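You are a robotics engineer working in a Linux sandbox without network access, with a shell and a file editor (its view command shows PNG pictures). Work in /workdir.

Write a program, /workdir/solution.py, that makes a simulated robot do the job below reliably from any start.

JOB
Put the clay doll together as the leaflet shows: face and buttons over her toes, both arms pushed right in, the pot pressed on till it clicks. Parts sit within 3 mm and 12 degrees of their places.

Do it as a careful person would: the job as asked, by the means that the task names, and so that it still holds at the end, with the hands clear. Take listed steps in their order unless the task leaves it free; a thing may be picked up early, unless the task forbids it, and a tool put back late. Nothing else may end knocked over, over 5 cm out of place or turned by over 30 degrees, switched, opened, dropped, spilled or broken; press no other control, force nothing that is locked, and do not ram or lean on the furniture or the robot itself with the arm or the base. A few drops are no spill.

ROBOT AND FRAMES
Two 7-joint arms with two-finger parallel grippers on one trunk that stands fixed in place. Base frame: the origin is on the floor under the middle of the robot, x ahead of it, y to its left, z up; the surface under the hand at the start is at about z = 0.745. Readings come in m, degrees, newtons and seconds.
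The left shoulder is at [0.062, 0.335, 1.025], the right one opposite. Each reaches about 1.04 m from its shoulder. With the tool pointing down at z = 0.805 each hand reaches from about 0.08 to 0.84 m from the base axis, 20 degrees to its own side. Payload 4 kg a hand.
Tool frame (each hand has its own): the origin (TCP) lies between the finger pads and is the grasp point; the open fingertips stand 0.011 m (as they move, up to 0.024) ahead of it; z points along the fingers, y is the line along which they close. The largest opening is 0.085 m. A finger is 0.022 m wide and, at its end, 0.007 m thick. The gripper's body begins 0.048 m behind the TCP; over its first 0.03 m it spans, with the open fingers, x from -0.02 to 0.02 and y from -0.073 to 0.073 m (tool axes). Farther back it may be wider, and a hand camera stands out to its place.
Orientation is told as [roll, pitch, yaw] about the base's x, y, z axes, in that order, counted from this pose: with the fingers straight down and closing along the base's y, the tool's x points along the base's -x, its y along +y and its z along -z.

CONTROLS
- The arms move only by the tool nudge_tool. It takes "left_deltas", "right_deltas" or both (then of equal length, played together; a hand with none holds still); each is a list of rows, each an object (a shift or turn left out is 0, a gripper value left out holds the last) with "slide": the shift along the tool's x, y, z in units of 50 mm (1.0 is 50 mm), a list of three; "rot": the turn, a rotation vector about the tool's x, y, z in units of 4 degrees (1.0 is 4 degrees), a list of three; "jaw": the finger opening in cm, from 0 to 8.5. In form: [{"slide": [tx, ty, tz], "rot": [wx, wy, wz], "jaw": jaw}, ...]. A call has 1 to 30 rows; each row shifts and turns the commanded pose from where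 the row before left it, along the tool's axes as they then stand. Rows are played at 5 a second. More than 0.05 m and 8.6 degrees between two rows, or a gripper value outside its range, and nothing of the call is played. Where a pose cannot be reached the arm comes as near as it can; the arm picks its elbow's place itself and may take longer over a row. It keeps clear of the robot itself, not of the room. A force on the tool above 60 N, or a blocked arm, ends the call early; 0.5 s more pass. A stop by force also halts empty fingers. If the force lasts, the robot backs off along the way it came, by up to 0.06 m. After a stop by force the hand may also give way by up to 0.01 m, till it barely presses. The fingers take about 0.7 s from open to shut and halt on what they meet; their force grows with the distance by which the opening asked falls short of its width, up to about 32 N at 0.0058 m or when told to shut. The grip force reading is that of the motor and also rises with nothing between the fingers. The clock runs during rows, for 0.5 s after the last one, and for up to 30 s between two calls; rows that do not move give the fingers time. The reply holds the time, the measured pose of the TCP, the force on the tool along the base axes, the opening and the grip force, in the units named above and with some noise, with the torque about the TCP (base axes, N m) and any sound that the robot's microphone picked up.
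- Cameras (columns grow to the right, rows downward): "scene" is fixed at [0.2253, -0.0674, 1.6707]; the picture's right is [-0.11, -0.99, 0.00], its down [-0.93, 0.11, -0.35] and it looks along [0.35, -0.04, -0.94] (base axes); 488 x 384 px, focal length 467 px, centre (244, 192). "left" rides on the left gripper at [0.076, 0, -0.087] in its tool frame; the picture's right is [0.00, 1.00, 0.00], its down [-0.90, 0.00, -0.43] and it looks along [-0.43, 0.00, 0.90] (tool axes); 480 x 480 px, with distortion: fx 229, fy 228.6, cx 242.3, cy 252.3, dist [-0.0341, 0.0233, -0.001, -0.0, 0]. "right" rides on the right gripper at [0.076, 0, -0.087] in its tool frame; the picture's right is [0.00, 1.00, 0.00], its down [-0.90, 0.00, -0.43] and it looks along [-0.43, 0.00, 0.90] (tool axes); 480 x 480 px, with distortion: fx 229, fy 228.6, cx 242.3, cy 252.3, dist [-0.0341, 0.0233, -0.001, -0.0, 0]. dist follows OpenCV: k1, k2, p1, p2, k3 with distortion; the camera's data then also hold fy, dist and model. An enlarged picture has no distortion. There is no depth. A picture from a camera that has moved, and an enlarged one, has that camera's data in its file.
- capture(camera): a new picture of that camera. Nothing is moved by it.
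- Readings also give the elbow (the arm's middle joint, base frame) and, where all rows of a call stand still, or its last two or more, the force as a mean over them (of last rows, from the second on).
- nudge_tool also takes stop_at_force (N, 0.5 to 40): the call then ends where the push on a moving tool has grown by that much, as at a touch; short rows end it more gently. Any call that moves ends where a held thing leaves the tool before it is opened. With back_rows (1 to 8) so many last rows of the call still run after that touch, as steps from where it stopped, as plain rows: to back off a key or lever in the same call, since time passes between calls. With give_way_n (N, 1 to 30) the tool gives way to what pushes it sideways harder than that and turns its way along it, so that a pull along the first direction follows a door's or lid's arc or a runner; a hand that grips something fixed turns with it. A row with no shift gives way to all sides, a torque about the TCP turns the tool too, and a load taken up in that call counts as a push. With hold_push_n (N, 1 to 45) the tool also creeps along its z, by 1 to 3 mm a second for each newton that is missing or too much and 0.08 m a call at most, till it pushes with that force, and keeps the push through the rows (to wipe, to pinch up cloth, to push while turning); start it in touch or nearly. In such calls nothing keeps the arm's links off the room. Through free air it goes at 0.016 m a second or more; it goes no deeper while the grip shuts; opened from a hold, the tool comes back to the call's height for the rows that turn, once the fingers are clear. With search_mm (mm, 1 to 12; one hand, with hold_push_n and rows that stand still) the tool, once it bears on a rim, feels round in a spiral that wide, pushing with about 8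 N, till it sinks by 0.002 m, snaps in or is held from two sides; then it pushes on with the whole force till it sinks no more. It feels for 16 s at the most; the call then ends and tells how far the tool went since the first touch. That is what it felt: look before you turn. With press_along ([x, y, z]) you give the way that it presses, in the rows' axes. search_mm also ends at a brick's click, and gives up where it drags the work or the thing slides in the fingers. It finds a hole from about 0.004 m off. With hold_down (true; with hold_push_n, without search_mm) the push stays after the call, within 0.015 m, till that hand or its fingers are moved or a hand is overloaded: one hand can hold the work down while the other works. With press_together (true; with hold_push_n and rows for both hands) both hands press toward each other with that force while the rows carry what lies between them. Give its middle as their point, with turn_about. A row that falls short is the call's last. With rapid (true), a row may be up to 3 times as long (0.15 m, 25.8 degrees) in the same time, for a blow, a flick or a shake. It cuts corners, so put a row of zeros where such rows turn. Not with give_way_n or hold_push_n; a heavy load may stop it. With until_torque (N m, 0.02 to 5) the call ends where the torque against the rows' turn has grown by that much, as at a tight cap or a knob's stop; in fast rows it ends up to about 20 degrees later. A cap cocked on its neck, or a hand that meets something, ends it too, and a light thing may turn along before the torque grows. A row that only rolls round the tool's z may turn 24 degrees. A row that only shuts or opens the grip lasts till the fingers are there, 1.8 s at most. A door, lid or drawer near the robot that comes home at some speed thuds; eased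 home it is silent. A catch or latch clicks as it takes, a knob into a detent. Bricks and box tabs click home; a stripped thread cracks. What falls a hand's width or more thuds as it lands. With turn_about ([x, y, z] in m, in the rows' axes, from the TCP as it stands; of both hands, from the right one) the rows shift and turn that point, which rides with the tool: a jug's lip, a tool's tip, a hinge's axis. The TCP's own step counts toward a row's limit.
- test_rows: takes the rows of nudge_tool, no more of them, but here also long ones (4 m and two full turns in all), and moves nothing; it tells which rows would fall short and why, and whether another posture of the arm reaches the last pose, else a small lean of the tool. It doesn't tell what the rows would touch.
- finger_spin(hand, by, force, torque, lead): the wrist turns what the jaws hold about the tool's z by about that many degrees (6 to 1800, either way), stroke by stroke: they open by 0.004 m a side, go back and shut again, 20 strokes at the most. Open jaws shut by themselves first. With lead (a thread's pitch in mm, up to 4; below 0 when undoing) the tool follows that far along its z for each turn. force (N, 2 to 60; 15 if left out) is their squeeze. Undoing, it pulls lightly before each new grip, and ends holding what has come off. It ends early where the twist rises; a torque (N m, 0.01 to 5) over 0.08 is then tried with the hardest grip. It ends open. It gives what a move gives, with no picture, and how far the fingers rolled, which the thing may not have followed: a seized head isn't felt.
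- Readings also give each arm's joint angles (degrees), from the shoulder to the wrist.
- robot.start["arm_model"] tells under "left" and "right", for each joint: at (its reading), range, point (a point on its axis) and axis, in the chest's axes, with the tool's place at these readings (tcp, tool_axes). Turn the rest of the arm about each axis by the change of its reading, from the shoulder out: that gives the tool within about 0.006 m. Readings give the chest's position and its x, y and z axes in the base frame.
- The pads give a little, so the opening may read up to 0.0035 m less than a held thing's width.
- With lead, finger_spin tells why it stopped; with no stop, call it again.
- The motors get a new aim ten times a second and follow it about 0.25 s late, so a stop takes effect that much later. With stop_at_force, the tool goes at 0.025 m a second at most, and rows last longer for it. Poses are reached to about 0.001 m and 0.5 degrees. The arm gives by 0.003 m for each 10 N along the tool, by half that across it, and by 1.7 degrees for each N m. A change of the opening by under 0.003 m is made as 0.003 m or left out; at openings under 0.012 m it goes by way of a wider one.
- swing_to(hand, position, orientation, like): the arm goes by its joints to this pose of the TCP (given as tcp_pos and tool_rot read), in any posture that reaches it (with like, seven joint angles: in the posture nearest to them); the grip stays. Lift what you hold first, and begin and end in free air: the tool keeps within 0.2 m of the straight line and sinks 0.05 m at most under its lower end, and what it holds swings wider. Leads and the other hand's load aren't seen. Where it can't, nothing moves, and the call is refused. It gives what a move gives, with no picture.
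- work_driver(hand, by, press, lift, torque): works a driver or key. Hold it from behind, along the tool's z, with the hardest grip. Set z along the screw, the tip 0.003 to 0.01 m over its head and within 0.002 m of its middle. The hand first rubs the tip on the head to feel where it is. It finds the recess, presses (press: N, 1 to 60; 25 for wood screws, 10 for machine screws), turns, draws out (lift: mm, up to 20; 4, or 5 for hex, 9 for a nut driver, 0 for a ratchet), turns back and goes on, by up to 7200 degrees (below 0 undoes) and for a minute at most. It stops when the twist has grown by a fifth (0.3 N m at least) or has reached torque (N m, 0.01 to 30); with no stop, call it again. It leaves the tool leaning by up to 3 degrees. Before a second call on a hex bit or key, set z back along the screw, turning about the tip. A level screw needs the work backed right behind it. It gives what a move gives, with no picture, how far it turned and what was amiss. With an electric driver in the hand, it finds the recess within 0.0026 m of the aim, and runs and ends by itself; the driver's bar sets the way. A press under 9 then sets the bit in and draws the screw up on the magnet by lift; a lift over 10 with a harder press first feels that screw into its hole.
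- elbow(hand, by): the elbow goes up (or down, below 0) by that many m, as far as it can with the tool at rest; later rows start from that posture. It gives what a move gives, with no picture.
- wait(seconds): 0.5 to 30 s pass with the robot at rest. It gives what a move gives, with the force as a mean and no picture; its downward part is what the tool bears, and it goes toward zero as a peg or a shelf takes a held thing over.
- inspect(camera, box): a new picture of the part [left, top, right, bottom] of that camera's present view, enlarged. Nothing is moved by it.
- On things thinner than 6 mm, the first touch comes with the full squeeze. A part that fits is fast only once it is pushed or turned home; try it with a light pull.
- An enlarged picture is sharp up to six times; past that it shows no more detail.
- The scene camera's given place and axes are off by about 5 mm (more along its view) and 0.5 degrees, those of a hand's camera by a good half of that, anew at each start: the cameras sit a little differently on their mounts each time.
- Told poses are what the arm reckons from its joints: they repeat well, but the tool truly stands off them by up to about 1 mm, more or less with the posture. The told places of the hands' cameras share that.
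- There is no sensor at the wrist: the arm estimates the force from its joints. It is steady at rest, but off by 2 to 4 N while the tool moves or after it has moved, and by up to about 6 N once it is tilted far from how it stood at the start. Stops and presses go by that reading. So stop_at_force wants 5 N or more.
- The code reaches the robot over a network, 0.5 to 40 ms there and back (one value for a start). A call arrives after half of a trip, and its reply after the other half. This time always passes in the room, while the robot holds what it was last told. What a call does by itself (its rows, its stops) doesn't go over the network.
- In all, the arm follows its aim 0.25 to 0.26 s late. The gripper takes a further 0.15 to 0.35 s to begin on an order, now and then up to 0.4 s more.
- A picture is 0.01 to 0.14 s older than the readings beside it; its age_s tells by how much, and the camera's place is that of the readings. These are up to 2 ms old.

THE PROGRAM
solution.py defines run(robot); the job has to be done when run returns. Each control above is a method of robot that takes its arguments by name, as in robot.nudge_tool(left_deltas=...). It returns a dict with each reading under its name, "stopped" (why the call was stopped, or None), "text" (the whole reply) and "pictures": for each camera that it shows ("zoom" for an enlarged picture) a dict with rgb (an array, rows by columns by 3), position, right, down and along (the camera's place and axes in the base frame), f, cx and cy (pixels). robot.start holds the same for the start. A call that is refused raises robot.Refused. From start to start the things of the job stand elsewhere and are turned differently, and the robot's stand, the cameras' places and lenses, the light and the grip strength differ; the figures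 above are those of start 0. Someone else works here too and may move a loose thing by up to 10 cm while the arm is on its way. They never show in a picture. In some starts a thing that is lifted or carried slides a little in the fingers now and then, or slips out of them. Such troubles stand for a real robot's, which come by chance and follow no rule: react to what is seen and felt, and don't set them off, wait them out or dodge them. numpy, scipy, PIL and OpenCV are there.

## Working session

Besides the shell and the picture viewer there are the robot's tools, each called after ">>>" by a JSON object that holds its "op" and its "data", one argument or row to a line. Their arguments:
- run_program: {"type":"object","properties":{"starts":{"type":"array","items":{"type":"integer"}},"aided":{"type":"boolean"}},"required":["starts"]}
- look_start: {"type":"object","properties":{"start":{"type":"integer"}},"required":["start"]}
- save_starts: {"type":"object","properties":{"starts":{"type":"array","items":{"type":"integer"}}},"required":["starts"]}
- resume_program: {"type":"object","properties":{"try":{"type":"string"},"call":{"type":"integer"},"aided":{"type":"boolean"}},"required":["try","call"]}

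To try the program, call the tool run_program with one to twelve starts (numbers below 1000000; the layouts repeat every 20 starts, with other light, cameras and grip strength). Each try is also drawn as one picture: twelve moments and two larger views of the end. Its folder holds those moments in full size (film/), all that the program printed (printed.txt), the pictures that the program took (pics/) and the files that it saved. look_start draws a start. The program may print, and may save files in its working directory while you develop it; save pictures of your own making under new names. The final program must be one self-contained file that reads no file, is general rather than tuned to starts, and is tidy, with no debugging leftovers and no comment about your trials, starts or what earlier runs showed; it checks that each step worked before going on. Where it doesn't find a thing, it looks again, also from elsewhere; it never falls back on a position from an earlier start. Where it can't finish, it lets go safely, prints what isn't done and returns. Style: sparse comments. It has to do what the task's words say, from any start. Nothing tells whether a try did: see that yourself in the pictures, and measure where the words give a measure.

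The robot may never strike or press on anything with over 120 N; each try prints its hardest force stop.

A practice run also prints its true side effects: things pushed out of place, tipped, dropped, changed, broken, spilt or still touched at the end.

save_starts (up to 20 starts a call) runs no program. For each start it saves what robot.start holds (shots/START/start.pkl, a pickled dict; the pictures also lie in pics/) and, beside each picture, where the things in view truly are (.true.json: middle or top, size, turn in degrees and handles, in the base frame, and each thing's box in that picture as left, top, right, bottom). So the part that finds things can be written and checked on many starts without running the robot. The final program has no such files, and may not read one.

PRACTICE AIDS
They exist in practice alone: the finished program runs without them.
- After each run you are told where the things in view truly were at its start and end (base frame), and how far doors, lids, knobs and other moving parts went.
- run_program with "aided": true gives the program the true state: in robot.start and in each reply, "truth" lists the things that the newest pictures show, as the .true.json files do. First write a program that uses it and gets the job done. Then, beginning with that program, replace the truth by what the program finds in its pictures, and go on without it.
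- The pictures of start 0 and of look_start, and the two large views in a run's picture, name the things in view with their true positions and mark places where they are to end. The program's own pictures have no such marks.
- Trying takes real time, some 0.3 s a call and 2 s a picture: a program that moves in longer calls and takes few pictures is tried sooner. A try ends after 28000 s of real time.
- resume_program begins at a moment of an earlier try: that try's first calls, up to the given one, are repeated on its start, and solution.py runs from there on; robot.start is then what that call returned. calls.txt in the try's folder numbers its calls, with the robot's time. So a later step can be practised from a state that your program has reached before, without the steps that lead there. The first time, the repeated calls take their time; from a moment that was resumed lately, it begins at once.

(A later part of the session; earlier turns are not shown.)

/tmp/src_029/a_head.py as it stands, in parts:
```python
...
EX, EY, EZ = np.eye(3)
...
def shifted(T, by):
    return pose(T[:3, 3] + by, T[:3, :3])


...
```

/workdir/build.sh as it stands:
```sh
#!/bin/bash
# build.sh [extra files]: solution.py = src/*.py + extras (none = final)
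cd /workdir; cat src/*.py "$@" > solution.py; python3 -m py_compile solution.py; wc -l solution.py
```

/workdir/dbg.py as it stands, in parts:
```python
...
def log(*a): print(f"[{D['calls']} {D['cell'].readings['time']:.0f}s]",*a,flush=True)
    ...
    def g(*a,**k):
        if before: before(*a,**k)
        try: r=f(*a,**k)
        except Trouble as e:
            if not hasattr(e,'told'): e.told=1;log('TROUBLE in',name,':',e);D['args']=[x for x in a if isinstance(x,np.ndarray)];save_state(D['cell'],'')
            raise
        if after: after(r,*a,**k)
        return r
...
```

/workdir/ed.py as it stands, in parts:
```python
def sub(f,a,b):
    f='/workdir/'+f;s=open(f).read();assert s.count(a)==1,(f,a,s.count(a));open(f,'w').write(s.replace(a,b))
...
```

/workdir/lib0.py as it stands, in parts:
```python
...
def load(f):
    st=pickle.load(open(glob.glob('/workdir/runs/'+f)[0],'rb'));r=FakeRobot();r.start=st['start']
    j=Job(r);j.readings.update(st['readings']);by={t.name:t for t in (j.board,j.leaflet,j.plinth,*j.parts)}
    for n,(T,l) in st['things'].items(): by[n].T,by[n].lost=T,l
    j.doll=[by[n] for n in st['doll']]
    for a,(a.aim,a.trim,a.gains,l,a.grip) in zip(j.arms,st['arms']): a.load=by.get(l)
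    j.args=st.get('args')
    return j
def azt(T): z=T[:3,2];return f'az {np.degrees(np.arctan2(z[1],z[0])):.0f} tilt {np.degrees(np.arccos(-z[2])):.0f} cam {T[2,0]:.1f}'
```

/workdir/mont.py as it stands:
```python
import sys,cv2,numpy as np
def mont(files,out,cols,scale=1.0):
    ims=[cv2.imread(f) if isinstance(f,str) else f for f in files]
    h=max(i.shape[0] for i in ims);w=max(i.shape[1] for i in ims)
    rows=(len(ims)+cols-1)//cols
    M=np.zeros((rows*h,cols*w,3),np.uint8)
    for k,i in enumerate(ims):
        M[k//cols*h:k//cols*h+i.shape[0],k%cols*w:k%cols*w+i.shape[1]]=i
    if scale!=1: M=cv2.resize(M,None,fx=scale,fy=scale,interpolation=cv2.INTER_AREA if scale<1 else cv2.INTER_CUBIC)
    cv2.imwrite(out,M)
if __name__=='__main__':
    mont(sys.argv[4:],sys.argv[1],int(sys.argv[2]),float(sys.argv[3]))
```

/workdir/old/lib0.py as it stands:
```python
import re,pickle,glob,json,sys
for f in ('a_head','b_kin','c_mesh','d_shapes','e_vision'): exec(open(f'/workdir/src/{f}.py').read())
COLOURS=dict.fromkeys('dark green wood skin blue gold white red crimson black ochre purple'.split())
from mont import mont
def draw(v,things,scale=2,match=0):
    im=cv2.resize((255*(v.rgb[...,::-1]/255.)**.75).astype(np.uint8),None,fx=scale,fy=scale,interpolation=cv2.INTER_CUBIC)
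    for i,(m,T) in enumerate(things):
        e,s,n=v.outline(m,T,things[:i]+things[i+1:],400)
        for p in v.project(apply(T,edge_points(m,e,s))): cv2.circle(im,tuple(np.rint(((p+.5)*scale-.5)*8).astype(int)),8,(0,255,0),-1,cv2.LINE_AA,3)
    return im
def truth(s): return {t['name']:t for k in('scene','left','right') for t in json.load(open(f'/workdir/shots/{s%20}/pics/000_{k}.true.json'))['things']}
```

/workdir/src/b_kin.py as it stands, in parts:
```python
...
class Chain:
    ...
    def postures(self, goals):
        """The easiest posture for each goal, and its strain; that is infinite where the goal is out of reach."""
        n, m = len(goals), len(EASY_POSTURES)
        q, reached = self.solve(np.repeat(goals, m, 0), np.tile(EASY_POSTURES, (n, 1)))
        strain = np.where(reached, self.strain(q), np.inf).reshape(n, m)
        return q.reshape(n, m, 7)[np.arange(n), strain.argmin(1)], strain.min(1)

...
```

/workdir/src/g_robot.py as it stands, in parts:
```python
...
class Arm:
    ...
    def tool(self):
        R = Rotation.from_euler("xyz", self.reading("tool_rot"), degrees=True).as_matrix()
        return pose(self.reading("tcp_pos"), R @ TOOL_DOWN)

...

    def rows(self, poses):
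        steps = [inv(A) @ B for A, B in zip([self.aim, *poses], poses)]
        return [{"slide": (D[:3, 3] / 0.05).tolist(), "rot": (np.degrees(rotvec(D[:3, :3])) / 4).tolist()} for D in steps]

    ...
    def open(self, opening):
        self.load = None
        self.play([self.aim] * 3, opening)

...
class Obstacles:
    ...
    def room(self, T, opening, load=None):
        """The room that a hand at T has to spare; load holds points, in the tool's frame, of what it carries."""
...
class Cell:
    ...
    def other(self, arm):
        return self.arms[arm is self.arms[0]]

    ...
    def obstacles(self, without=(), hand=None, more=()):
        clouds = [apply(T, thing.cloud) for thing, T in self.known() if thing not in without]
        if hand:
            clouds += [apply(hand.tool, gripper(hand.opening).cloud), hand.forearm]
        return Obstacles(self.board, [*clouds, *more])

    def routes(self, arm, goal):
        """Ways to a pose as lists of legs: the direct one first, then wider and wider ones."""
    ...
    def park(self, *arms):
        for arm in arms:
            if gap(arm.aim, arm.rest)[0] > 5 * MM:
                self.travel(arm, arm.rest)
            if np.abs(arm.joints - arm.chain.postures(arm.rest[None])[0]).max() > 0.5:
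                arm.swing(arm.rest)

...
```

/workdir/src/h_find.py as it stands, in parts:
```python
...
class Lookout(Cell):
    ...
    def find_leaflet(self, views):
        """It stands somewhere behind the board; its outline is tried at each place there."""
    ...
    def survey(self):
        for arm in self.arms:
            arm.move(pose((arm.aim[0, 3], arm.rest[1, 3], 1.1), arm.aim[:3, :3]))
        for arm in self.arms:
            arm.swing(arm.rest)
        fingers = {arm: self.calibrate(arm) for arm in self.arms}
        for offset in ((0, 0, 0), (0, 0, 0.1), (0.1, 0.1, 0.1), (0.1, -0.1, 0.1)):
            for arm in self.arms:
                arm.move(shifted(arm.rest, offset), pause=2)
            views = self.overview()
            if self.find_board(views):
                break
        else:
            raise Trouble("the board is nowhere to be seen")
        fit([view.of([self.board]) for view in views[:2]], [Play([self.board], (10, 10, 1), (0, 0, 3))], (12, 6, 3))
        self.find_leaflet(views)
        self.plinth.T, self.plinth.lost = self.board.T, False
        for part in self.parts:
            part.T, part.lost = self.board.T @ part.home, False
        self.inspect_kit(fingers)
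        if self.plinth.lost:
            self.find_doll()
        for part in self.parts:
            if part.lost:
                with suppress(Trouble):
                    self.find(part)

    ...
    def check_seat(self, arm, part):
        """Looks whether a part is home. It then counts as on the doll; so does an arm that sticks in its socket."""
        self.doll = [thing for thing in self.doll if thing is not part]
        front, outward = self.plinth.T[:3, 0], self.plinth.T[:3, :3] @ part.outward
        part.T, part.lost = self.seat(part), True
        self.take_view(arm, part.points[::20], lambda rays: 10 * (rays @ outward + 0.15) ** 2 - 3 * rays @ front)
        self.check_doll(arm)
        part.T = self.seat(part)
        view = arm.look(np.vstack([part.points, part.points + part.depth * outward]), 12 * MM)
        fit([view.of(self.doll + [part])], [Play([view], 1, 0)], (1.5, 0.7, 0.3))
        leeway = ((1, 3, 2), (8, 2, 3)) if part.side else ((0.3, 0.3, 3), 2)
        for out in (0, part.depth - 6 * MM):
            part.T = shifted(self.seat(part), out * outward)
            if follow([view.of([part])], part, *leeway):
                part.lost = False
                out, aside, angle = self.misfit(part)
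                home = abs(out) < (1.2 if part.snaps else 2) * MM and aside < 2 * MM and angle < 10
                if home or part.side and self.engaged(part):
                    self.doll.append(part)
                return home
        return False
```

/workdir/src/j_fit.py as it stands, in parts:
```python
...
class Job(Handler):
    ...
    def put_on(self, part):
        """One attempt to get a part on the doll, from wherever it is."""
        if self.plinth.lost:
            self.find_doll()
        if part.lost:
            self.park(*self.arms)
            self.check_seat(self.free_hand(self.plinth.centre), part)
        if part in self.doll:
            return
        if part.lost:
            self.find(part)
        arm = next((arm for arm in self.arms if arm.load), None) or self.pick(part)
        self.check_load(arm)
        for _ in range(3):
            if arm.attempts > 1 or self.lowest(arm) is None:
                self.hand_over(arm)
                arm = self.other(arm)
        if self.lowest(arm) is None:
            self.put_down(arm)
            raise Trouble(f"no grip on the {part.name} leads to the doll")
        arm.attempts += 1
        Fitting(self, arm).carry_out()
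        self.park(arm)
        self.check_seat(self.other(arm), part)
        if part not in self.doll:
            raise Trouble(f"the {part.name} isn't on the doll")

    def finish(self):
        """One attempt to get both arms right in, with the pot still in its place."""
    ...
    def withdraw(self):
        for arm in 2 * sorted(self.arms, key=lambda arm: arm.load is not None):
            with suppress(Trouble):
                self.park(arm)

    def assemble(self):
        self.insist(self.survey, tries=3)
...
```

>>> {"op": "run_program", "data": {
  "starts": [34,16,21,23,28,39,37],
  "aided": true
}}

```text
start 34: the program ran to its end; ended at 1335 s after 845 calls; force stops 0; side effects: none; picture: runs/033_start34/film.png
truly, at the start (base frame, m): doll skirt middle [0.678, 0.19, 0.788], turned -90.0 degrees; doll belt middle [0.573, 0.27, 0.767], turned -90.0 degrees; doll bodice middle [0.678, 0.27, 0.779], turned -90.0 degrees; doll necklace middle [0.573, 0.19, 0.766], turned -90.0 degrees; doll head middle [0.63, -0.039, 0.772], turned 161.0 degrees; head pad middle [0.573, -0.14, 0.766], turned -90.0 degrees; raised arm middle [0.678, -0.114, 0.83], turned -90.0 degrees; lowered arm middle [0.67, -0.153, 0.789], turned -90.0 degrees; doll pot middle [0.747, 0.022, 0.767], turned 97.0 degrees; doll plinth middle [0.628, 0.065, 0.835], turned -90.0 degrees; doll board middle [0.628, 0.065, 0.778], turned -90.0 degrees
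truly, at the end (base frame, m): doll skirt middle [0.625, 0.06, 0.794], turned -90.0 degrees; doll belt middle [0.625, 0.06, 0.823], turned -90.0 degrees; doll bodice middle [0.624, 0.06, 0.843], turned -90.0 degrees; doll necklace middle [0.624, 0.06, 0.862], turned -90.0 degrees; doll head middle [0.629, 0.06, 0.883], turned -90.0 degrees; head pad middle [0.624, 0.06, 0.903], turned -90.0 degrees; raised arm middle [0.707, 0.063, 0.761], turned 31.0 degrees; lowered arm middle [0.67, -0.154, 0.789], turned -90.0 degrees; doll pot middle [0.625, 0.06, 0.92], turned 133.0 degrees; doll plinth middle [0.625, 0.06, 0.835], turned -90.0 degrees; doll board middle [0.628, 0.065, 0.778], turned -90.0 degrees
the raised arm's peg won't go in. | the raised arm's peg won't go in. | the raised arm isn't on the doll. | the raised arm isn't where it was. | there is no way to take the raised arm. | there is no way to take the raised arm. | there is no way to take the raised arm. | there is no way to take the raised arm. | there is no way to take the raised arm. | Not done: raised arm, lowered arm (there is no way to take the raised  1965s cpu 215s 338MB

start 16: the program ran to its end; ended at 1004 s after 609 calls; force stops 0; side effects: none; picture: runs/033_start16/film.png
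truly, at the start (base frame, m): doll skirt middle [0.528, -0.01, 0.788], turned -90.0 degrees; doll belt middle [0.423, 0.07, 0.767], turned -90.0 degrees; doll bodice middle [0.528, 0.07, 0.779], turned -90.0 degrees; doll necklace middle [0.423, -0.01, 0.766], turned -90.0 degrees; doll head middle [0.444, -0.268, 0.773], turned -127.0 degrees; head pad middle [0.423, -0.34, 0.766], turned -90.0 degrees; raised arm middle [0.528, -0.314, 0.83], turned -90.0 degrees; lowered arm middle [0.52, -0.353, 0.789], turned -90.0 degrees; doll pot middle [0.592, -0.244, 0.767], turned -46.0 degrees; doll plinth middle [0.478, -0.135, 0.835], turned -90.0 degrees; doll board middle [0.478, -0.135, 0.778], turned -90.0 degrees; doll leaflet middle [0.749, -0.099, 0.878], turned -96.0 degrees; orange t-shirt middle [0.621, 0.305, 0.777], its own corners (two of the hem, then the upper outer ends) [[0.542, 0.3, 0.746], [0.614, 0.308, 0.746], [0.67, 0.206, 0.746], [0.566, 0.382, 0.746]], the middle of its top edge [0.705, 0.282, 0.75], 20% lying open
truly, at the end (base frame, m): doll skirt middle [0.478, -0.134, 0.794], turned -91.0 degrees; doll belt middle [0.479, -0.134, 0.823], turned -89.0 degrees; doll bodice middle [0.479, -0.134, 0.843], turned -89.0 degrees; doll necklace middle [0.479, -0.134, 0.862], turned -90.0 degrees; doll head middle [0.484, -0.134, 0.883], turned -88.0 degrees; head pad middle [0.478, -0.134, 0.903], turned -90.0 degrees; raised arm middle [0.43, -0.064, 0.761], turned -84.0 degrees; lowered arm middle [0.52, -0.353, 0.789], turned -90.0 degrees; doll pot middle [0.478, -0.134, 0.92], turned 31.0 degrees; doll plinth middle [0.478, -0.134, 0.835], turned -90.0 degrees; orange t-shirt middle [0.621, 0.305, 0.777], its own corners (two of the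 hem, then the upper outer ends) [[0.542, 0.3, 0.746], [0.614, 0.308, 0.746], [0.67, 0.206, 0.746], [0.566, 0.382, 0.746]], the middle of its top edge [0.705, 0.282, 0.75], 20% lying open; doll board middle [0.478, -0.135, 0.778], turned -90.0 degrees; doll leaflet middle [0.749, -0.099, 0.878], turned -96.0 degrees
the head isn't where it was. | the left hand has no free way. | the left hand has no free way. | the left hand has no free way. | the left hand has no free way. | the left hand has no free way. | the left hand has no free way. | the left hand has no free way. | the left hand has no free way. | the left hand has no free way. | Not done: raised arm, lowered arm (the left hand has no free way). 1160s cpu 199s 351MB

start 21: the program ran to its end; ended at 1323 s after 826 calls; force stops 0; side effects: none; picture: runs/033_start21/film.png
truly, at the start (base frame, m): doll skirt middle [0.628, 0.09, 0.788], turned -90.0 degrees; doll belt middle [0.523, 0.17, 0.767], turned -90.0 degrees; doll bodice middle [0.628, 0.17, 0.779], turned -90.0 degrees; doll necklace middle [0.523, 0.09, 0.766], turned -90.0 degrees; doll head middle [0.727, 0.021, 0.761], turned -47.0 degrees; head pad middle [0.523, -0.24, 0.766], turned -90.0 degrees; raised arm middle [0.628, -0.214, 0.83], turned -90.0 degrees; lowered arm middle [0.62, -0.253, 0.789], turned -90.0 degrees; doll pot middle [0.647, -0.138, 0.767], turned -77.0 degrees; doll plinth middle [0.578, -0.035, 0.835], turned -90.0 degrees; doll board middle [0.578, -0.035, 0.778], turned -90.0 degrees
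truly, at the end (base frame, m): doll skirt middle [0.58, -0.036, 0.794], turned -88.0 degrees; doll belt middle [0.58, -0.036, 0.823], turned -88.0 degrees; doll bodice middle [0.58, -0.036, 0.843], turned -88.0 degrees; doll necklace middle [0.58, -0.036, 0.862], turned -88.0 degrees; doll head middle [0.585, -0.036, 0.883], turned -88.0 degrees; head pad middle [0.58, -0.036, 0.903], turned -88.0 degrees; raised arm middle [0.581, -0.013, 0.876], turned -90.0 degrees; lowered arm middle [0.573, -0.058, 0.835], turned -90.0 degrees; doll pot middle [0.58, -0.036, 0.92], turned -140.0 degrees; doll plinth middle [0.58, -0.036, 0.835], turned -88.0 degrees; doll board middle [0.578, -0.035, 0.778], turned -90.0 degrees; orange t-shirt middle [0.721, 0.405, 0.777], its own corners (two of the hem, then the upper outer ends) [[0.642, 0.4, 0.746], [0.714, 0.408, 0.746], [0.77, 0.306, 0.746], [0.666, 0.482, 0.746]], the middle of its top edge [0.805, 0.382, 0.75], 20% lying open
the pot isn't where it was. | The doll is together. 1864s cpu 198s 347MB

start 23: the program ran to its end; ended at 1082 s after 742 calls; force stops 0; side effects: none; picture: runs/033_start23/film.png
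truly, at the start (base frame, m): doll skirt middle [0.628, 0.14, 0.788], turned -90.0 degrees; doll belt middle [0.523, 0.22, 0.767], turned -90.0 degrees; doll bodice middle [0.628, 0.22, 0.779], turned -90.0 degrees; doll necklace middle [0.523, 0.14, 0.766], turned -90.0 degrees; doll head middle [0.724, -0.1, 0.762], turned -81.0 degrees; head pad middle [0.523, -0.19, 0.766], turned -90.0 degrees; raised arm middle [0.628, -0.164, 0.83], turned -90.0 degrees; lowered arm middle [0.62, -0.203, 0.789], turned -90.0 degrees; doll pot middle [0.584, -0.099, 0.767], turned -134.0 degrees; doll plinth middle [0.578, 0.015, 0.835], turned -90.0 degrees; doll board middle [0.578, 0.015, 0.778], turned -90.0 degrees
truly, at the end (base frame, m): doll skirt middle [0.578, 0.017, 0.794], turned -90.0 degrees; doll belt middle [0.578, 0.017, 0.823], turned -90.0 degrees; doll bodice middle [0.578, 0.017, 0.843], turned -90.0 degrees; doll necklace middle [0.578, 0.017, 0.862], turned -90.0 degrees; doll head middle [0.583, 0.017, 0.883], turned -90.0 degrees; raised arm middle [0.579, 0.041, 0.876], turned -93.0 degrees; lowered arm middle [0.57, -0.005, 0.835], turned -87.0 degrees; doll pot middle [0.578, 0.017, 0.92], turned -48.0 degrees; doll plinth middle [0.578, 0.017, 0.835], turned -90.0 degrees; doll board middle [0.578, 0.015, 0.778], turned -90.0 degrees; orange t-shirt middle [0.721, 0.455, 0.777], its own corners (two of the hem, then the upper outer ends) [[0.642, 0.45, 0.746], [0.714, 0.458, 0.746], [0.77, 0.356, 0.746], [0.666, 0.532, 0.746]], the middle of its top edge [0.805, 0.432, 0.75], 20% lying open
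The doll is together. 1488s cpu 142s 355MB

start 28: the program ran to its end; ended at 1101 s after 757 calls; force stops 0; side effects: none; picture: runs/033_start28/film.png
truly, at the start (base frame, m): doll skirt middle [0.528, 0.09, 0.788], turned -90.0 degrees; doll belt middle [0.423, 0.17, 0.767], turned -90.0 degrees; doll bodice middle [0.528, 0.17, 0.779], turned -90.0 degrees; doll necklace middle [0.423, 0.09, 0.766], turned -90.0 degrees; doll head middle [0.277, 0.059, 0.761], turned 50.0 degrees; head pad middle [0.423, -0.24, 0.766], turned -90.0 degrees; raised arm middle [0.528, -0.214, 0.83], turned -90.0 degrees; lowered arm middle [0.52, -0.253, 0.789], turned -90.0 degrees; doll pot middle [0.579, -0.105, 0.767], turned -143.0 degrees; doll plinth middle [0.478, -0.035, 0.835], turned -90.0 degrees; doll board middle [0.478, -0.035, 0.778], turned -90.0 degrees; doll leaflet middle [0.724, -0.042, 0.878], turned -88.0 degrees; orange t-shirt middle [0.621, 0.404, 0.777], its own corners (two of the hem, then the upper outer ends) [[0.542, 0.4, 0.746], [0.614, 0.408, 0.746], [0.67, 0.306, 0.746], [0.566, 0.481, 0.746]], the middle of its top edge [0.705, 0.382, 0.75], 20% lying open
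truly, at the end (base frame, m): doll skirt middle [0.481, -0.037, 0.794], turned -91.0 degrees; doll belt middle [0.48, -0.037, 0.823], turned -93.0 degrees; doll bodice middle [0.48, -0.037, 0.843], turned -93.0 degrees; doll necklace middle [0.48, -0.037, 0.862], turned -93.0 degrees; doll head middle [0.485, -0.037, 0.883], turned -93.0 degrees; head pad middle [0.48, -0.037, 0.903], turned -93.0 degrees; raised arm middle [0.482, -0.014, 0.877], turned -91.0 degrees; lowered arm middle [0.472, -0.059, 0.835], turned -90.0 degrees; doll pot middle [0.48, -0.037, 0.92], turned -141.0 degrees; orange t-shirt middle [0.621, 0.404, 0.777], its own corners (two of the hem, then the upper outer ends) [[0.542, 0.4, 0.746], [0.614, 0.408, 0.746], [0.67, 0.306, 0.746], [0.566, 0.481, 0.746]], the middle of its top edge [0.705, 0.382, 0.75], 20% lying open; doll plinth middle [0.48, -0.037, 0.835], turned -90.0 degrees; doll board middle [0.478, -0.035, 0.778], turned -90.0 degrees; doll leaflet middle [0.724, -0.042, 0.878], turned -88.0 degrees
The doll is together. 1476s cpu 134s 346MB

start 39: the program ran to its end; ended at 1140 s after 776 calls; force stops 0; side effects: none; picture: runs/033_start39/film.png
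truly, at the start (base frame, m): doll skirt middle [0.528, 0.09, 0.788], turned -90.0 degrees; doll belt middle [0.423, 0.17, 0.767], turned -90.0 degrees; doll bodice middle [0.528, 0.17, 0.779], turned -90.0 degrees; doll necklace middle [0.423, 0.09, 0.766], turned -90.0 degrees; doll head middle [0.28, -0.148, 0.76], turned -6.0 degrees; head pad middle [0.423, -0.24, 0.766], turned -90.0 degrees; raised arm middle [0.528, -0.214, 0.83], turned -90.0 degrees; lowered arm middle [0.52, -0.253, 0.789], turned -90.0 degrees; doll pot middle [0.586, -0.133, 0.767], turned 77.0 degrees; doll leaflet middle [0.743, 0.031, 0.878], turned -92.0 degrees; doll plinth middle [0.478, -0.035, 0.835], turned -90.0 degrees; doll board middle [0.478, -0.035, 0.778], turned -90.0 degrees; orange t-shirt middle [0.621, 0.405, 0.777], its own corners (two of the hem, then the upper outer ends) [[0.542, 0.4, 0.746], [0.614, 0.408, 0.746], [0.67, 0.306, 0.746], [0.566, 0.482, 0.746]], the middle of its top edge [0.705, 0.382, 0.75], 20% lying open
truly, at the end (base frame, m): doll skirt middle [0.477, -0.036, 0.794], turned -90.0 degrees; doll belt middle [0.477, -0.036, 0.823], turned -90.0 degrees; doll bodice middle [0.477, -0.036, 0.843], turned -90.0 degrees; doll necklace middle [0.477, -0.036, 0.862], turned -90.0 degrees; doll head middle [0.482, -0.036, 0.883], turned -90.0 degrees; head pad middle [0.477, -0.036, 0.903], turned -90.0 degrees; raised arm middle [0.478, -0.013, 0.877], turned -92.0 degrees; lowered arm middle [0.468, -0.058, 0.835], turned -92.0 degrees; doll pot middle [0.477, -0.036, 0.92], turned 68.0 degrees; orange t-shirt middle [0.621, 0.405, 0.777], its own corners (two of the hem, then the upper outer ends) [[0.542, 0.4, 0.746], [0.614, 0.408,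 0.746], [0.67, 0.306, 0.746], [0.566, 0.482, 0.746]], the middle of its top edge [0.705, 0.382, 0.75], 20% lying open; doll plinth middle [0.477, -0.036, 0.835], turned -89.0 degrees; doll board middle [0.478, -0.035, 0.778], turned -90.0 degrees; doll leaflet middle [0.743, 0.031, 0.878], turned -92.0 degrees
The doll is together. 1562s cpu 160s 348MB

start 37: the program ran to its end; ended at 1081 s after 729 calls; force stops 0; side effects: none; picture: runs/033_start37/film.png
truly, at the start (base frame, m): doll skirt middle [0.678, 0.09, 0.788], turned -90.0 degrees; doll belt middle [0.573, 0.17, 0.767], turned -90.0 degrees; doll bodice middle [0.678, 0.17, 0.779], turned -90.0 degrees; doll necklace middle [0.573, 0.09, 0.766], turned -90.0 degrees; doll head middle [0.378, 0.167, 0.761], turned 3.0 degrees; head pad middle [0.573, -0.24, 0.766], turned -90.0 degrees; raised arm middle [0.678, -0.214, 0.83], turned -90.0 degrees; lowered arm middle [0.67, -0.253, 0.789], turned -90.0 degrees; doll pot middle [0.726, -0.094, 0.767], turned -173.0 degrees; doll plinth middle [0.628, -0.035, 0.835], turned -90.0 degrees; doll board middle [0.628, -0.035, 0.778], turned -90.0 degrees
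truly, at the end (base frame, m): doll skirt middle [0.628, -0.033, 0.794], turned -89.0 degrees; doll belt middle [0.629, -0.033, 0.823], turned -89.0 degrees; doll bodice middle [0.628, -0.033, 0.843], turned -89.0 degrees; doll necklace middle [0.628, -0.033, 0.862], turned -89.0 degrees; doll head middle [0.633, -0.033, 0.883], turned -91.0 degrees; head pad middle [0.628, -0.033, 0.903], turned -89.0 degrees; raised arm middle [0.629, -0.01, 0.876], turned -92.0 degrees; lowered arm middle [0.621, -0.056, 0.835], turned -86.0 degrees; doll pot middle [0.629, -0.033, 0.92], turned -175.0 degrees; doll plinth middle [0.629, -0.033, 0.835], turned -89.0 degrees; doll board middle [0.628, -0.035, 0.778], turned -90.0 degrees; orange t-shirt middle [0.771, 0.404, 0.777], its own corners (two of the hem, then the upper outer ends) [[0.692, 0.4, 0.746], [0.764, 0.408, 0.746], [0.82, 0.306, 0.746], [0.716, 0.481, 0.746]], the middle of its top edge [0.855, 0.382, 0.75], 20% lying open
The doll is together. 1524s cpu 130s 346MB
```

```bash
cd /workdir; for d in runs/033_start{21,23,28,39,37,34}; do echo "$d: $(awk '/braced/{n++} n==1&&/gain/' $d/log.txt | sed -E 's/.*gain ([-0-9.]+) push ([-0-9]+).*\] t([0-9]+) y(-?[0-9]+).*/\1|\2|t\3/' | tr '\n' ' ') $(grep -m1 'SEAT raised' $d/log.txt | cut -d' ' -f6-)"; done; grep "SAVED pot" runs/033_start{34,16}/log.txt; n=$(grep "SAVED pot" runs/033_start34/log.txt | tr -d '[' | cut -d' ' -f1); ./lg 033_start34 $((n+1)) 900 "travel| out |Trying|plinth" | sed -E 's/present/P/; s/raised arm/RA/' | cut -c1-135 | head -90
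```

```text
runs/033_start21: 0.2|3|t2 0.2|5|t2 0.4|7|t2 3.3|7|t2 3.4|9|t2 3.9|11|t2 4.8|13|t2 5.6|14|t2  False [4.57 1.13 1.68]
runs/033_start23: 0.0|3|t1 0.5|5|t0 0.7|6|t0 2.1|7|t0 3.4|8|t0 3.9|9|t0 6.3|10|t0  False [2.23 1.44 1.97]
runs/033_start28: 0.1|4|t1 0.1|5|t1 0.3|7|t1 1.9|10|t2 2.2|11|t2 2.9|11|t3 3.1|12|t3 3.1|13|t3 3.1|13|t3 3.2|13|t3 3.2|13|t3 3.2|14|t3  False [6.82 0.31 3.37]
runs/033_start39: 0.1|1|t1 0.4|5|t0 1.1|6|t0 2.4|8|t3 2.6|8|t3 3.3|9|t4 3.3|10|t4 3.3|11|t4 3.0|12|t3 3.2|12|t2 3.3|14|t2  False [7.36 0.53 2.71]
runs/033_start37: 0.1|2|t1 0.1|4|t1 0.2|5|t0 0.2|8|t0 4.1|7|t0 4.1|9|t0 4.9|10|t0 6.5|11|t0  False [2.81 1.13 2.86]
runs/033_start34: 0.5|3|t4 0.4|5|t4 0.6|7|t4 0.6|8|t4 0.7|9|t4 0.8|10|t4 0.8|11|t4 0.8|12|t3 0.8|14|t4 Trying again: the raised arm's peg won't go in.  False [-3.96  3.96 17.79]
runs/033_start34/log.txt:[534 776s] === SAVED pot
runs/033_start16/log.txt:[556 857s] === SAVED pot
 [750. 420. 765.]
 [755. 22.5 765.]]
 [767.5 427.5 762.5]
 [792.5 447.5 762.5]]
[539 806s] P 0.80 0.56 RA [677.47 -121.76 801.98] [-1.9 0. -0.07] d[-0.53 -0.76 -1.16] yaw 0.0 tilt 2
[541 808s] P 0.79 0.62 RA [677.56 -121.74 802.09] [-1.9 0. -0.07] d[-0.43 -0.74 -1.05] yaw 0.0 tilt 2
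[546 814s] shut 0.008 [-0.1 -0.5 0.9]
[557 821s] P 0.83 0.65 RA [677.91 -107.01 804.78] [1.04 0.3 1.03] d[-0.05 -1.39 0.96] yaw 1.0 tilt 1
[571 847s] P 0.73 0.64 RA [673.89 76.47 844.06] [-0.96 3.57 0.31] d[-0.46 -0.95 -1.03] yaw 1.0 tilt 4
[571 847s] P 0.79 0.62 RA [673.95 76.47 844.56] [-1. 3.48 0.2] d[-0.44 -0.94 -0.53] yaw 1.0 tilt 4
[571 847s] REL [47.06 -5.55 -0.34] [-0.22 -0.36 0.22] doll 0.1 d[-0.83 0.1 -0.06] yaw 1.0 tilt 0
[576 856s] P 0.64 0.63 RA [627.21 96.12 846.88] [-0.67 3.91 0.76] d[-0.03 -0.43 -0.18] yaw 1.0 tilt 4
[576 856s] P 0.73 0.61 RA [627.21 96.03 847.14] [-0.68 4.07 0.84] d[0.03 -0.5 0.07] yaw 1.0 tilt 4
[576 856s] REL [-0.5 14.09 -0.88] [0.04 0.23 1.37] doll 0.3 d[-0.54 0.06 0.18] yaw 1.0 tilt 0
[580 862s] P 0.73 0.61 RA [627.23 95.83 847.94] [-0.81 3.78 0.11] d[-1. -0.67 -0.13] yaw 0.0 tilt 4
[580 862s] P 0.75 0.59 RA [627.21 95.77 847.83] [-0.86 3.81 0.29] d[-1.03 -0.7 -0.25] yaw 0.0 tilt 4
[580 862s] REL [-0.49 13.87 -0.12] [-0.12 -0.03 0.6] doll 0.3 d[-0.63 -0.01 0.12] yaw 1.0 tilt 0
[602 900s] braced 0.0241 [5.3 -0.6 -1.1] [-0.1 1.7 2.9]
[603 900s] P 0.83 0.59 RA [627.8 89.38 848.74] [-0.76 3.73 -1.27] d[-0.3 -1.19 0.67] yaw -2.0 tilt 4
[604 901s] gain 0.5 push 3.5 [0.3 -0.4 0.2] [-0. 0.1 -0.] 8.0 24.1 t0 y1 [3. 33. 32.] t4 y-2
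[605 902s] gain 0.4 push 5.1 [0.4 -0.3 0.2] [0.1 0.1 -0.] 8.0 24.1 t0 y1 [3. 33. 33.] t4 y-2
[606 902s] gain 0.6 push 7.1 [0.5 -0.4 0.4] [0.2 0.2 -0.1] 8.0 24.1 t0 y1 [3. 33. 33.] t4 y-2
[607 904s] gain 0.6 push 8.5~ [1.3 -0. 0.5] [0.7 0.6 -0.1] 8.0 24.1 t0 y1 [4. 33. 33.] t4 y-2
[608 906s] gain 0.7 push 9.8~ [1.2 -0. 0.6] [0.7 0.7 -0.1] 8.0 24.1 t0 y1 [4. 33. 33.] t4 y-2
[609 908s] gain 0.8 push 10.3~ [0.7 -0.1 0.8] [0.3 0.7 -0.1] 8.0 24.1 t0 y1 [3. 33. 33.] t4 y-2
[610 909s] gain 0.8 push 11.1~ [0.7 -0.3 0.7] [0.3 0.5 -0.1] 8.0 24.1 t0 y1 [3. 33. 33.] t4 y-2
[611 911s] gain 0.8 push 12.2~ [0.6 -0.3 0.7] [0.3 0.5 -0.1] 8.0 24.1 t0 y1 [3. 33. 33.] t3 y-2
[612 913s] gain 0.8 push 14.1~ [0.7 -0.4 0.7] [0.3 0.4 -0.1] 8.0 24.1 t1 y1 [3. 33. 33.] t4 y-2
[616 915s] P 0.82 0.60 RA [628.25 88.85 849.61] [-0.79 3.73 -1.22] d[0.14 -0.7 0.54] yaw -2.0 tilt 4
[619 918s] BACKED OUT True
[621 921s] TROUBLE in carry_out : the RA's peg won't go in
[627 936s] P 0.86 0.62 RA [455.4 244.19 1012.95] [5.58 2.84 15.06] d[-0.18 -1.12 0.46] yaw 15.0 tilt 6
[636 949s] P 0.79 0.61 RA [674.57 72.63 844.12] [-0.93 3.32 -0.72] d[-0.78 -0.84 0.05] yaw 0.0 tilt 4
[636 949s] P 0.78 0.62 RA [674.56 72.54 844.23] [-1.06 3.11 -1.93] d[-0.75 -0.9 0.15] yaw 0.0 tilt 4
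[636 949s] REL [47.86 -6.75 -0.29] [-0.19 -0.67 -1.87] doll 0.6 d[-0.31 -0.53 -0.29] yaw 1.0 tilt 0
[642 957s] P 0.71 0.63 RA [626.83 92.8 846.71] [-0.83 4. 0.64] d[-0.37 -0.68 -0.37] yaw 2.0 tilt 5
[642 957s] P 0.74 0.64 RA [626.82 92.73 846.57] [-0.9 4.01 0.58] d[-0.36 -0.72 -0.52] yaw 2.0 tilt 5
[642 957s] REL [0.22 13.41 -0.82] [-0.2 0.22 0.29] doll 0.9 d[-0.25 -0.52 -0.3] yaw 1.0 tilt 0
[646 962s] P 0.73 0.61 RA [626.36 93.49 847.1] [-0.68 4.24 0.95] d[-0.76 -1.04 -0.98] yaw 2.0 tilt 5
[646 962s] P 0.73 0.63 RA [626.32 93.56 846.9] [-0.77 4.3 1.28] d[-0.8 -0.92 -1.19] yaw 2.0 tilt 5
[646 962s] REL [-0.09 14.1 -0.25] [-0.15 0.52 0.98] doll 0.7 d[-0.38 -0.44 -0.54] yaw 1.0 tilt 0
[669 998s] braced 0.0241 [5.8 2.1 -2.5] [-1.1 -0.1 4.3]
[670 998s] P 0.81 0.64 RA [626.26 87. 849.1] [-0.69 3.7 0.41] d[-0.04 -0.55 0.05] yaw 0.0 tilt 4
[671 999s] gain 0.1 push 0.9 [0.1 -0.1 -0.3] [0. 0. 0.] 8.0 24.1 t1 y1 [2. 33. 33.] t4 y-1
[672 1000s] gain 0.0 push 4.2 [0.1 -0. -0.5] [0.1 -0. -0.1] 8.0 24.1 t1 y1 [3. 33. 33.] t4 y0
[673 1001s] gain 0.1 push 5.6 [0.1 0. -0.3] [0.2 0.1 -0.1] 8.0 24.1 t1 y1 [3. 33. 33.] t4 y0
[674 1002s] gain 0.1 push 7.4 [0.5 0.2 -0.2] [0.6 0.3 -0.1] 8.0 24.1 t1 y1 [3. 33. 33.] t4 y0
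[675 1003s] gain 0.6 push 8.8~ [0.8 -0.1 -0.1] [0.9 0.5 -0.2] 8.0 24.1 t1 y1 [2. 33. 33.] t4 y0
[676 1005s] gain 1.3 push 12.4~ [0.7 -0.7 0.1] [1.1 0.6 -0.1] 8.0 24.1 t1 y1 [2. 33. 33.] t4 y0
[677 1007s] gain 1.6 push 13.4~ [0.5 -1.2 0.1] [1.2 0.5 -0.1] 8.0 24.1 t1 y0 [2. 32. 33.] t4 y1
[678 1008s] gain 1.6 push 14.7~ [0.5 -1.1 0.1] [1.3 0.5 -0.1] 8.0 24.1 t1 y0 [2. 32. 33.] t4 y1
[682 1010s] P 0.85 0.57 RA [626.8 85.79 849.18] [-0.7 3.72 0.26] d[-0.47 -0.76 0.12] yaw 0.0 tilt 4
[685 1014s] BACKED OUT True
[687 1017s] TROUBLE in carry_out : the RA's peg won't go in
[695 1034s] P 0.84 0.66 RA [455.73 243.79 1012.16] [5.01 2.57 14.93] d[-0.03 -0.29 -0.36] yaw 15.0 tilt 5
[695 1034s] >>> HAND_OVER
[698 1046s] P 0.81 0.66 RA [494.12 5.9 935.84] [-66.14 65.47 -0.8] d[0.38 0.06 0.06] yaw 64.0 tilt 81
[698 1046s] GRASP RA right az 93 tilt 88 axis [1. 0. 0.] centre in tool [5.31 0. 44.65]
[701 1052s] P 0.72 0.73 RA [495.04 2.76 935.31] [-66.32 66.23 -0.48] d[1.1 -3.03 -0.56] yaw 64.0 tilt 81
[703 1054s] P 0.74 0.73 RA [495.23 2.6 935.46] [-66.69 66.12 -0.36] d[1.06 -3.14 -0.48] yaw 64.0 tilt 81
[708 1061s] shut 0.0136 [5. 0.8 -2.4]
[713 1070s] P 0.80 0.61 RA [496.91 0.74 936.35] [-67.94 66.35 -0.83] d[2.43 -4.94 0.16] yaw 64.0 tilt 81
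[713 1070s] >>> HAND_OVER
[716 1084s] P 0.74 0.57 RA [492.44 11.1 880.6] [126.84 9.63 167.71] d[-2.31 -2.55 -1.58] yaw 1.0 tilt 126
[716 1084s] GRASP RA left az -101 tilt 79 axis [-1. 0. -0.02] centre in tool [7.49 -0.89 23.83]
[719 1092s] P 0.93 0.57 RA [493.08 14.61 882.24] [127.55 9.08 166.95] d[-1.44 0.73 -0.27] yaw 1.0 tilt 126
[721 1094s] P 0.87 0.53 RA [493.22 14.49 881.9] [127.41 9.72 167.16] d[-1.26 0.64 -0.53] yaw 1.0 tilt 126
[726 1100s] shut 0.0084 [0.5 -0.8 3.3]
[732 1112s] P 0.94 0.75 RA [492.79 13.75 882.12] [127.8 12.83 169.61] d[-1.11 0.01 -0.35] yaw 2.0 tilt 126
[743 1132s] P 0.69 0.53 RA [628.29 152.79 843.45] [-0.21 3.79 1.54] d[-1.08 -0.95 -1.56] yaw 2.0 tilt 3
[743 1132s] P 0.71 0.54 RA [627.84 152.35 843.48] [-0.75 4.04 0.65] d[-1.33 -1.16 -1.59] yaw 2.0 tilt 3
[743 1132s] REL [3.35 75.07 -3.27] [-0.17 0.35 0.04] doll 0.3 d[-0.01 -0.35 -0.33] yaw 1.0 tilt 0
[749 1140s] P 0.81 0.59 RA [624.87 91.88 848.24] [-0.48 3.97 -1.63] d[-1.08 -0.84 -0.81] yaw 2.0 tilt 2
[749 1140s] P 0.82 0.60 RA [624.49 91.77 848.24] [-0.64 4.18 -2.5] d[-1.26 -0.9 -0.83] yaw 2.0 tilt 2
[749 1140s] REL [-1.59 14.56 0.76] [0.12 0.55 -2.48] doll 0.3 d[0.02 -0.45 -0.4] yaw 1.0 tilt 0
[753 1144s] P 0.82 0.59 RA [625.77 90.82 846.94] [-0.53 3.62 -0.51] d[-1.46 -0.83 -1.1] yaw 4.0 tilt 2
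[753 1144s] P 0.80 0.59 RA [625.72 90.96 847.1] [-0.44 3.64 -0.63] d[-1.49 -0.74 -0.93] yaw 4.0 tilt 2
[753 1144s] REL [-0.62 13.63 -0.42] [0.19 0.01 -0.38] doll 0.3 d[0.04 -0.33 -0.26] yaw 1.0 tilt 0
[776 1178s] braced 0.0241 [4.9 0.2 -0.1] [-0.6 0.8 0.3]
[777 1178s] P 0.88 0.50 RA [625.93 85.78 849.19] [-0.78 3.91 -0.66] d[-1.15 -0.76 1.11] yaw 3.0 tilt 2
[778 1179s] gain 0.1 push 3.0 [0.5 -0.1 -0.5] [0.2 -0. -0.2] 8.4 24.1 t0 y0 [4. 34. 32.] t2 y3
[779 1180s] gain 0.2 push 4.6 [0.5 -0.1 -0.6] [0.3 0.1 -0.3] 8.4 24.1 t0 y0 [4. 34. 32.] t2 y3
[780 1180s] gain 0.3 push 6.7 [0.6 -0.1 -0.5] [0.4 0.3 -0.3] 8.4 24.1 t0 y0 [4. 33. 32.] t2 y4
[781 1182s] gain 1.3 push 7.6~ [2.3 -0.7 -0.4] [0.2 0.7 -0.3] 8.4 24.1 t0 y0 [6. 32. 32.] t2 y4
[782 1184s] gain 1.4 push 7.8~ [1.4 -0.3 0.2] [-0.5 1.2 -0.1] 8.4 24.1 t0 y0 [6. 32. 33.] t1 y4
[783 1186s] gain 1.4 push 8.5~ [1.4 -0.5 -0.] [-0.2 0.9 -0.4] 8.4 24.1 t0 y0 [6. 32. 33.] t1 y4
[784 1187s] gain 1.6 push 8.4~ [1. -0.7 0.1] [-0.4 0.9 -0.4] 8.4 24.1 t0 y0 [5. 32. 33.] t1 y4
[785 1189s] gain 1.2 push 9.2~ [1.1 -0.8 0.2] [-0.5 0.4 -0.3] 8.4 24.1 t0 y0 [5. 32. 33.] t1 y4
[786 1191s] gain 1.2 push 9.4~ [0.8 -0.9 0.3] [-0.6 0.3 -0.3] 8.4 24.1 t0 y0 [5. 32. 33.] t1 y5
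[787 1192s] gain 1.4 push 10.0~ [0.1 -1.1 0.2] [-0.7 0.3 -0.4] 8.4 24.1 t0 y0 [5. 32. 33.] t1 y5
```

```bash
cd /workdir && grep -h "SEAT bodice" -B1 runs/033_start*/log.txt | grep present | cut -c1-100; ./tb 033_start16 7 4 2; cat > t.py <<'EOF'
exec(open('lib0.py').read())
n=re.findall(r"\[(\d+) \d+s\] TROUBLE",open('runs/033_start16/log.txt').read())
for n in n[1:3]:
    j=load(f'033_start16/state_{n}.pkl');L,R=j.arms;g=j.args[0];p=L.load
    print(azt(L.tool),L.tool[:3,3],'goal',azt(g),g[:3,3],'helper',azt(R.tool),R.tool[:3,3],'doll',j.plinth.T[:3,3],np.degrees(L.joints),np.degrees(L.chain.postures(g[None])[0]))
    ob=j.obstacles([p],R);o2=j.obstacles([p]);print('room at ends',ob.room(L.aim,L.opening,L.carried),ob.room(L.aim,L.opening),ob.room(g,L.opening,L.carried))
    for legs in j.routes(L,g):
        print([f"{1000*min(ob.room(T,L.opening,L.carried) for T in leg):.0f}" for leg in legs],end='; ')
    print()
EOF
./py t.py | tr -d "'" | cut -c1-900
```

```text
[277 406s] present 0.72 0.89 bodice [ 479.49 -133.64  825.92] [ 0.15 -0.73  2.07] TRUE d[ 1.    0.3 
[266 368s] present 0.69 0.65 bodice [578.54 -34.33 826.67] [0.28 3.03 1.6 ] TRUE d[ 1.1  -0.39 -0.33
[274 377s] present 0.71 0.72 bodice [578.73  16.22 827.15] [-0.33  0.12 -1.66] TRUE d[0.48 0.32 0.15
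[285 399s] present 0.70 0.87 bodice [478.06 -36.64 826.64] [-0.18  0.42 -0.18] TRUE d[-0.11 -0.59 -0
[282 392s] present 0.65 0.81 bodice [627.06  66.39 824.85] [-0.93  3.97 -1.99] TRUE d[-0.11  1.62 -2
[267 374s] present 0.66 0.71 bodice [628.92 -34.76 825.77] [0.02 0.13 0.16] TRUE d[-0.33 -0.77 -1.23
[281 389s] present 0.70 0.84 bodice [476.3  -33.53 825.64] [-0.2   0.75 -0.63] TRUE d[-0.78  1.53 -1
[556 857s] === SAVED pot
[556 857s] GRASP raised arm left az -86 tilt 34 axis [-1. 0. -0.04] centre in tool [21.79 -0.96 10.24]
[561 890s] travel left [526.55 -271.16 854.25] az -86 tilt 34 cam 0.6 [43. 56. 1. 63. -36. 41. 71.] [-15. 5. -37. -1. 49. -4. -29.] [0.47]
[562 890s] present 0.82 0.41 raised arm [528.14 -320.76 802.22] [-1.9 -0. 0.] d[0.14 0.25 -0.92] yaw 0.0 tilt 2
[564 892s] present 0.81 0.59 raised arm [528.22 -320.63 802.75] [-1.88 -0. 0.] d[0.22 0.37 -0.39] yaw 0.0 tilt 2
[569 898s] shut 0.0081 [-1.9 1.6 -0.5]
[580 906s] present 0.81 0.65 raised arm [527.85 -305.11 802.32] [0.63 0.63 1.77] d[-0.03 0.71 0.46] yaw 2.0 tilt 1
[580 906s] TROUBLE in travel : the left hand has no free way
[580 906s] TROUBLE in travel : the left hand has no free way
[580 906s] TROUBLE in travel : the left hand has no free way
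[582 908s] present 0.84 0.66 raised arm [527.83 -305.05 802.88] [0.75 0.73 2.11] d[-0.03 0.72 1.03] yaw 2.0 tilt 1
[582 908s] TROUBLE in travel : the left hand has no free way
az -86 tilt 32 cam 0.5 [ 0.53 -0.28  0.83] goal az -75 tilt 20 cam 0.3 [0.45 0.27 1.04] helper az 75 tilt 20 cam 0.3 [ 0.45 -0.27  1.04] doll [ 0.48 -0.13  0.76] [ 45.6  58.8   3.4  60.8 -36.8  41.1  70. ] [[-32.62  11.88 -31.24  99.84 -14.63  66.11  82.7 ]]
room at ends 0.004913342552198886 0.0101663264259696 0.025
[-6]; [7, -4, 25]; [-9, 5]; [7, -4, 25]; [-9, 3]; [7, -2, 8, 25]; [-19, -13]; [7, -10, 4, 25]; [-20, -6]; [7, -18, -4, 25]; [-18, -11, 25]; [7, -17, 3, 25]; [-6, 25]; [7, -5, 25, 25]; [-9, 5, 25]; [7, -5, 25, 25]; [-9, 3, 25]; [7, -2, 9, 25, 25]; [-19, -13, 25]; [7, -10, 5, 25, 25]; [-20, -6, 25]; [7, -18, -6, 25, 25]; [-18, -13, 25, 25]; [7, -17, 3, 25, 25]; 
az -86 tilt 32 cam 0.5 [ 0.53 -0.28  0.83] goal az -75 tilt 20 cam 0.3 [0.45 0.27 1.04] helper az 75 tilt 20 cam 0.3 [ 0.45 -0.27  1.04] doll [ 0.48 -0.13  0.76] [ 45.6  58.8   3.4  60.8 -36.8  41.1  70. ] [[-32.62  11.88 -31.24  99.84 -14.63  66.11  82.7 ]]
room at ends 0.004913342552198886 0.0101663264259696 0.025
[-6]; [7, -4, 25]; [-9, 5]; [7, -4, 25]; [-9, 3]; [7, -2, 8, 25]; [-19, -13]; [7, -10, 4, 25]; [-20, -6]; [7, -18, -4, 25]; [-18, -11, 25]; [7, -17, 3, 25]; [-6, 25]; [7, -5, 25, 25]; [-9, 5, 25]; [7, -5, 25, 25]; [-9, 3, 25]; [7, -2, 9, 25, 25]; [-19, -13, 25]; [7, -10, 5, 25, 25]; [-20, -6, 25]; [7, -18, -6, 25, 25]; [-18, -13, 25, 25]; [7, -17, 3, 25, 25]; 
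```

```bash
cd /workdir && python3 - <<'EOF'
from ed import *
sub('src/h_find.py','''else ((0.3, 0.3, 3), 2)''','''else ((0.2, 0.2, 3), 2 if part.snaps else (0.05, 0.05, 2))''')
sub('src/h_find.py','''        self.find_leaflet(views)
''','''        self.find_leaflet(views)
        for arm in self.arms:
            arm.rest_beyond(0.27 + arm.side * self.board.T[1, 3])
''')
sub('src/g_robot.py','''    def rows(self, poses):''','''    def rest_beyond(self, y):
        self.rest = shifted(self.rest, self.side * max(0, y - self.side * self.rest[1, 3]) * EY)

    def rows(self, poses):''')
sub('src/j_fit.py','''            with suppress(Trouble):
                self.park(arm)

    def assemble''','''            try:
                self.park(arm)
            except Trouble:
                self.other(arm).rest_beyond(0.5)

    def assemble''')
EOF
grep -l "slipped" runs/*/log.txt; grep -c "thud" runs/*/log.txt | grep -v ":0"; ./lg 033_start34 788 850 "travel| out |Trying|plinth|gain" | sed -E 's/present/P/; s/raised arm/RA/' | cut -c1-135 | head -24
```

```text
runs/021_start2/log.txt
runs/021_start4/log.txt
runs/021_start2/log.txt:1
runs/032_start34/log.txt:1
 [792.5 447.5 762.5]]
[796 1202s] P 0.88 0.59 RA [625.34 84.01 846.2] [1.96 4.85 -1.31] d[-2.23 -0.87 1.38] yaw 7.0 tilt 4
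[807 1226s] ABSENT 0.24 0.09 RA [624.72 73.79 844.9] [-17.53 7.54 3.46] d[-71.99 -29.06 107.67] yaw 122.0 tilt 93
[807 1226s] ABSENT 0.24 0.09 RA [624.14 73.31 842.79] [-18.32 3.16 0.59] d[-73.7 -29.37 105.54] yaw 122.0 tilt 93
[807 1226s] SEAT RA False [-3.96 3.96 17.79]
[807 1226s] TROUBLE in put_on : the RA isn't on the doll
[813 1243s] ABSENT 0.19 0.05 RA [625.17 75.66 845.33] [-10.8 3.23 -2.67] d[-71.88 -30.34 109.74] yaw 122.0 tilt 93
[813 1243s] ABSENT 0.19 0.04 RA [625.86 76.8 844.27] [-7.98 1.84 2.5] d[-72.73 -30.36 109.22] yaw 122.0 tilt 93
[813 1243s] SEAT RA False [0.51 3.21 8.1]
[813 1243s] >>> FIND
[817 1252s] sightings RA [[690. 142.5 756.9]
 [817.5 395. 756.9]]
[822 1264s] P 0.53 0.78 RA [689.53 143.82 762.26] [-164.95 -82.4 -72.3] d[-0.04 0.98 -2.41] yaw 122.0 tilt 93
[822 1264s] GRASP RA left az -88 tilt 23 axis [0.02 0.9 -0.43] centre in tool [2.03 -15.18 25.57]
[828 1284s] ABSENT 0.11 0.03 RA [687.06 143.46 764.22] [-164.97 -82.4 -73.89] d[-11.24 54.36 -0.45] yaw 121.0 tilt 93
[830 1287s] TROUBLE in grasp : the RA isn't where it was
[834 1298s] ABSENT 0.21 0.01 RA [626.05 81.93 847.07] [-11.79 2.96 4.79] d[-80.61 30.52 111.29] yaw 121.0 tilt 93
[834 1298s] ABSENT 0.21 0.07 RA [624.8 73.75 845.79] [-13.14 1.77 -3.99] d[-80.59 22.78 109.76] yaw 121.0 tilt 93
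[834 1298s] SEAT RA False [-2.35 1.77 13.07]
[834 1298s] >>> FIND
[838 1306s] sightings RA [[697.5 87.5 756.9]
[843 1320s] P 0.57 0.82 RA [697.39 90.09 762.31] [-174.57 -81.89 -64.38] d[-1. 0.99 -2.57] yaw 121.0 tilt 93
[843 1320s] TROUBLE in put_on : there is no way to take the RA
[845 1335s] TROUBLE in put_on : there is no way to take the RA
```

```bash
cd /workdir; ./build.sh dbg.py
```

```text
2125 solution.py
```

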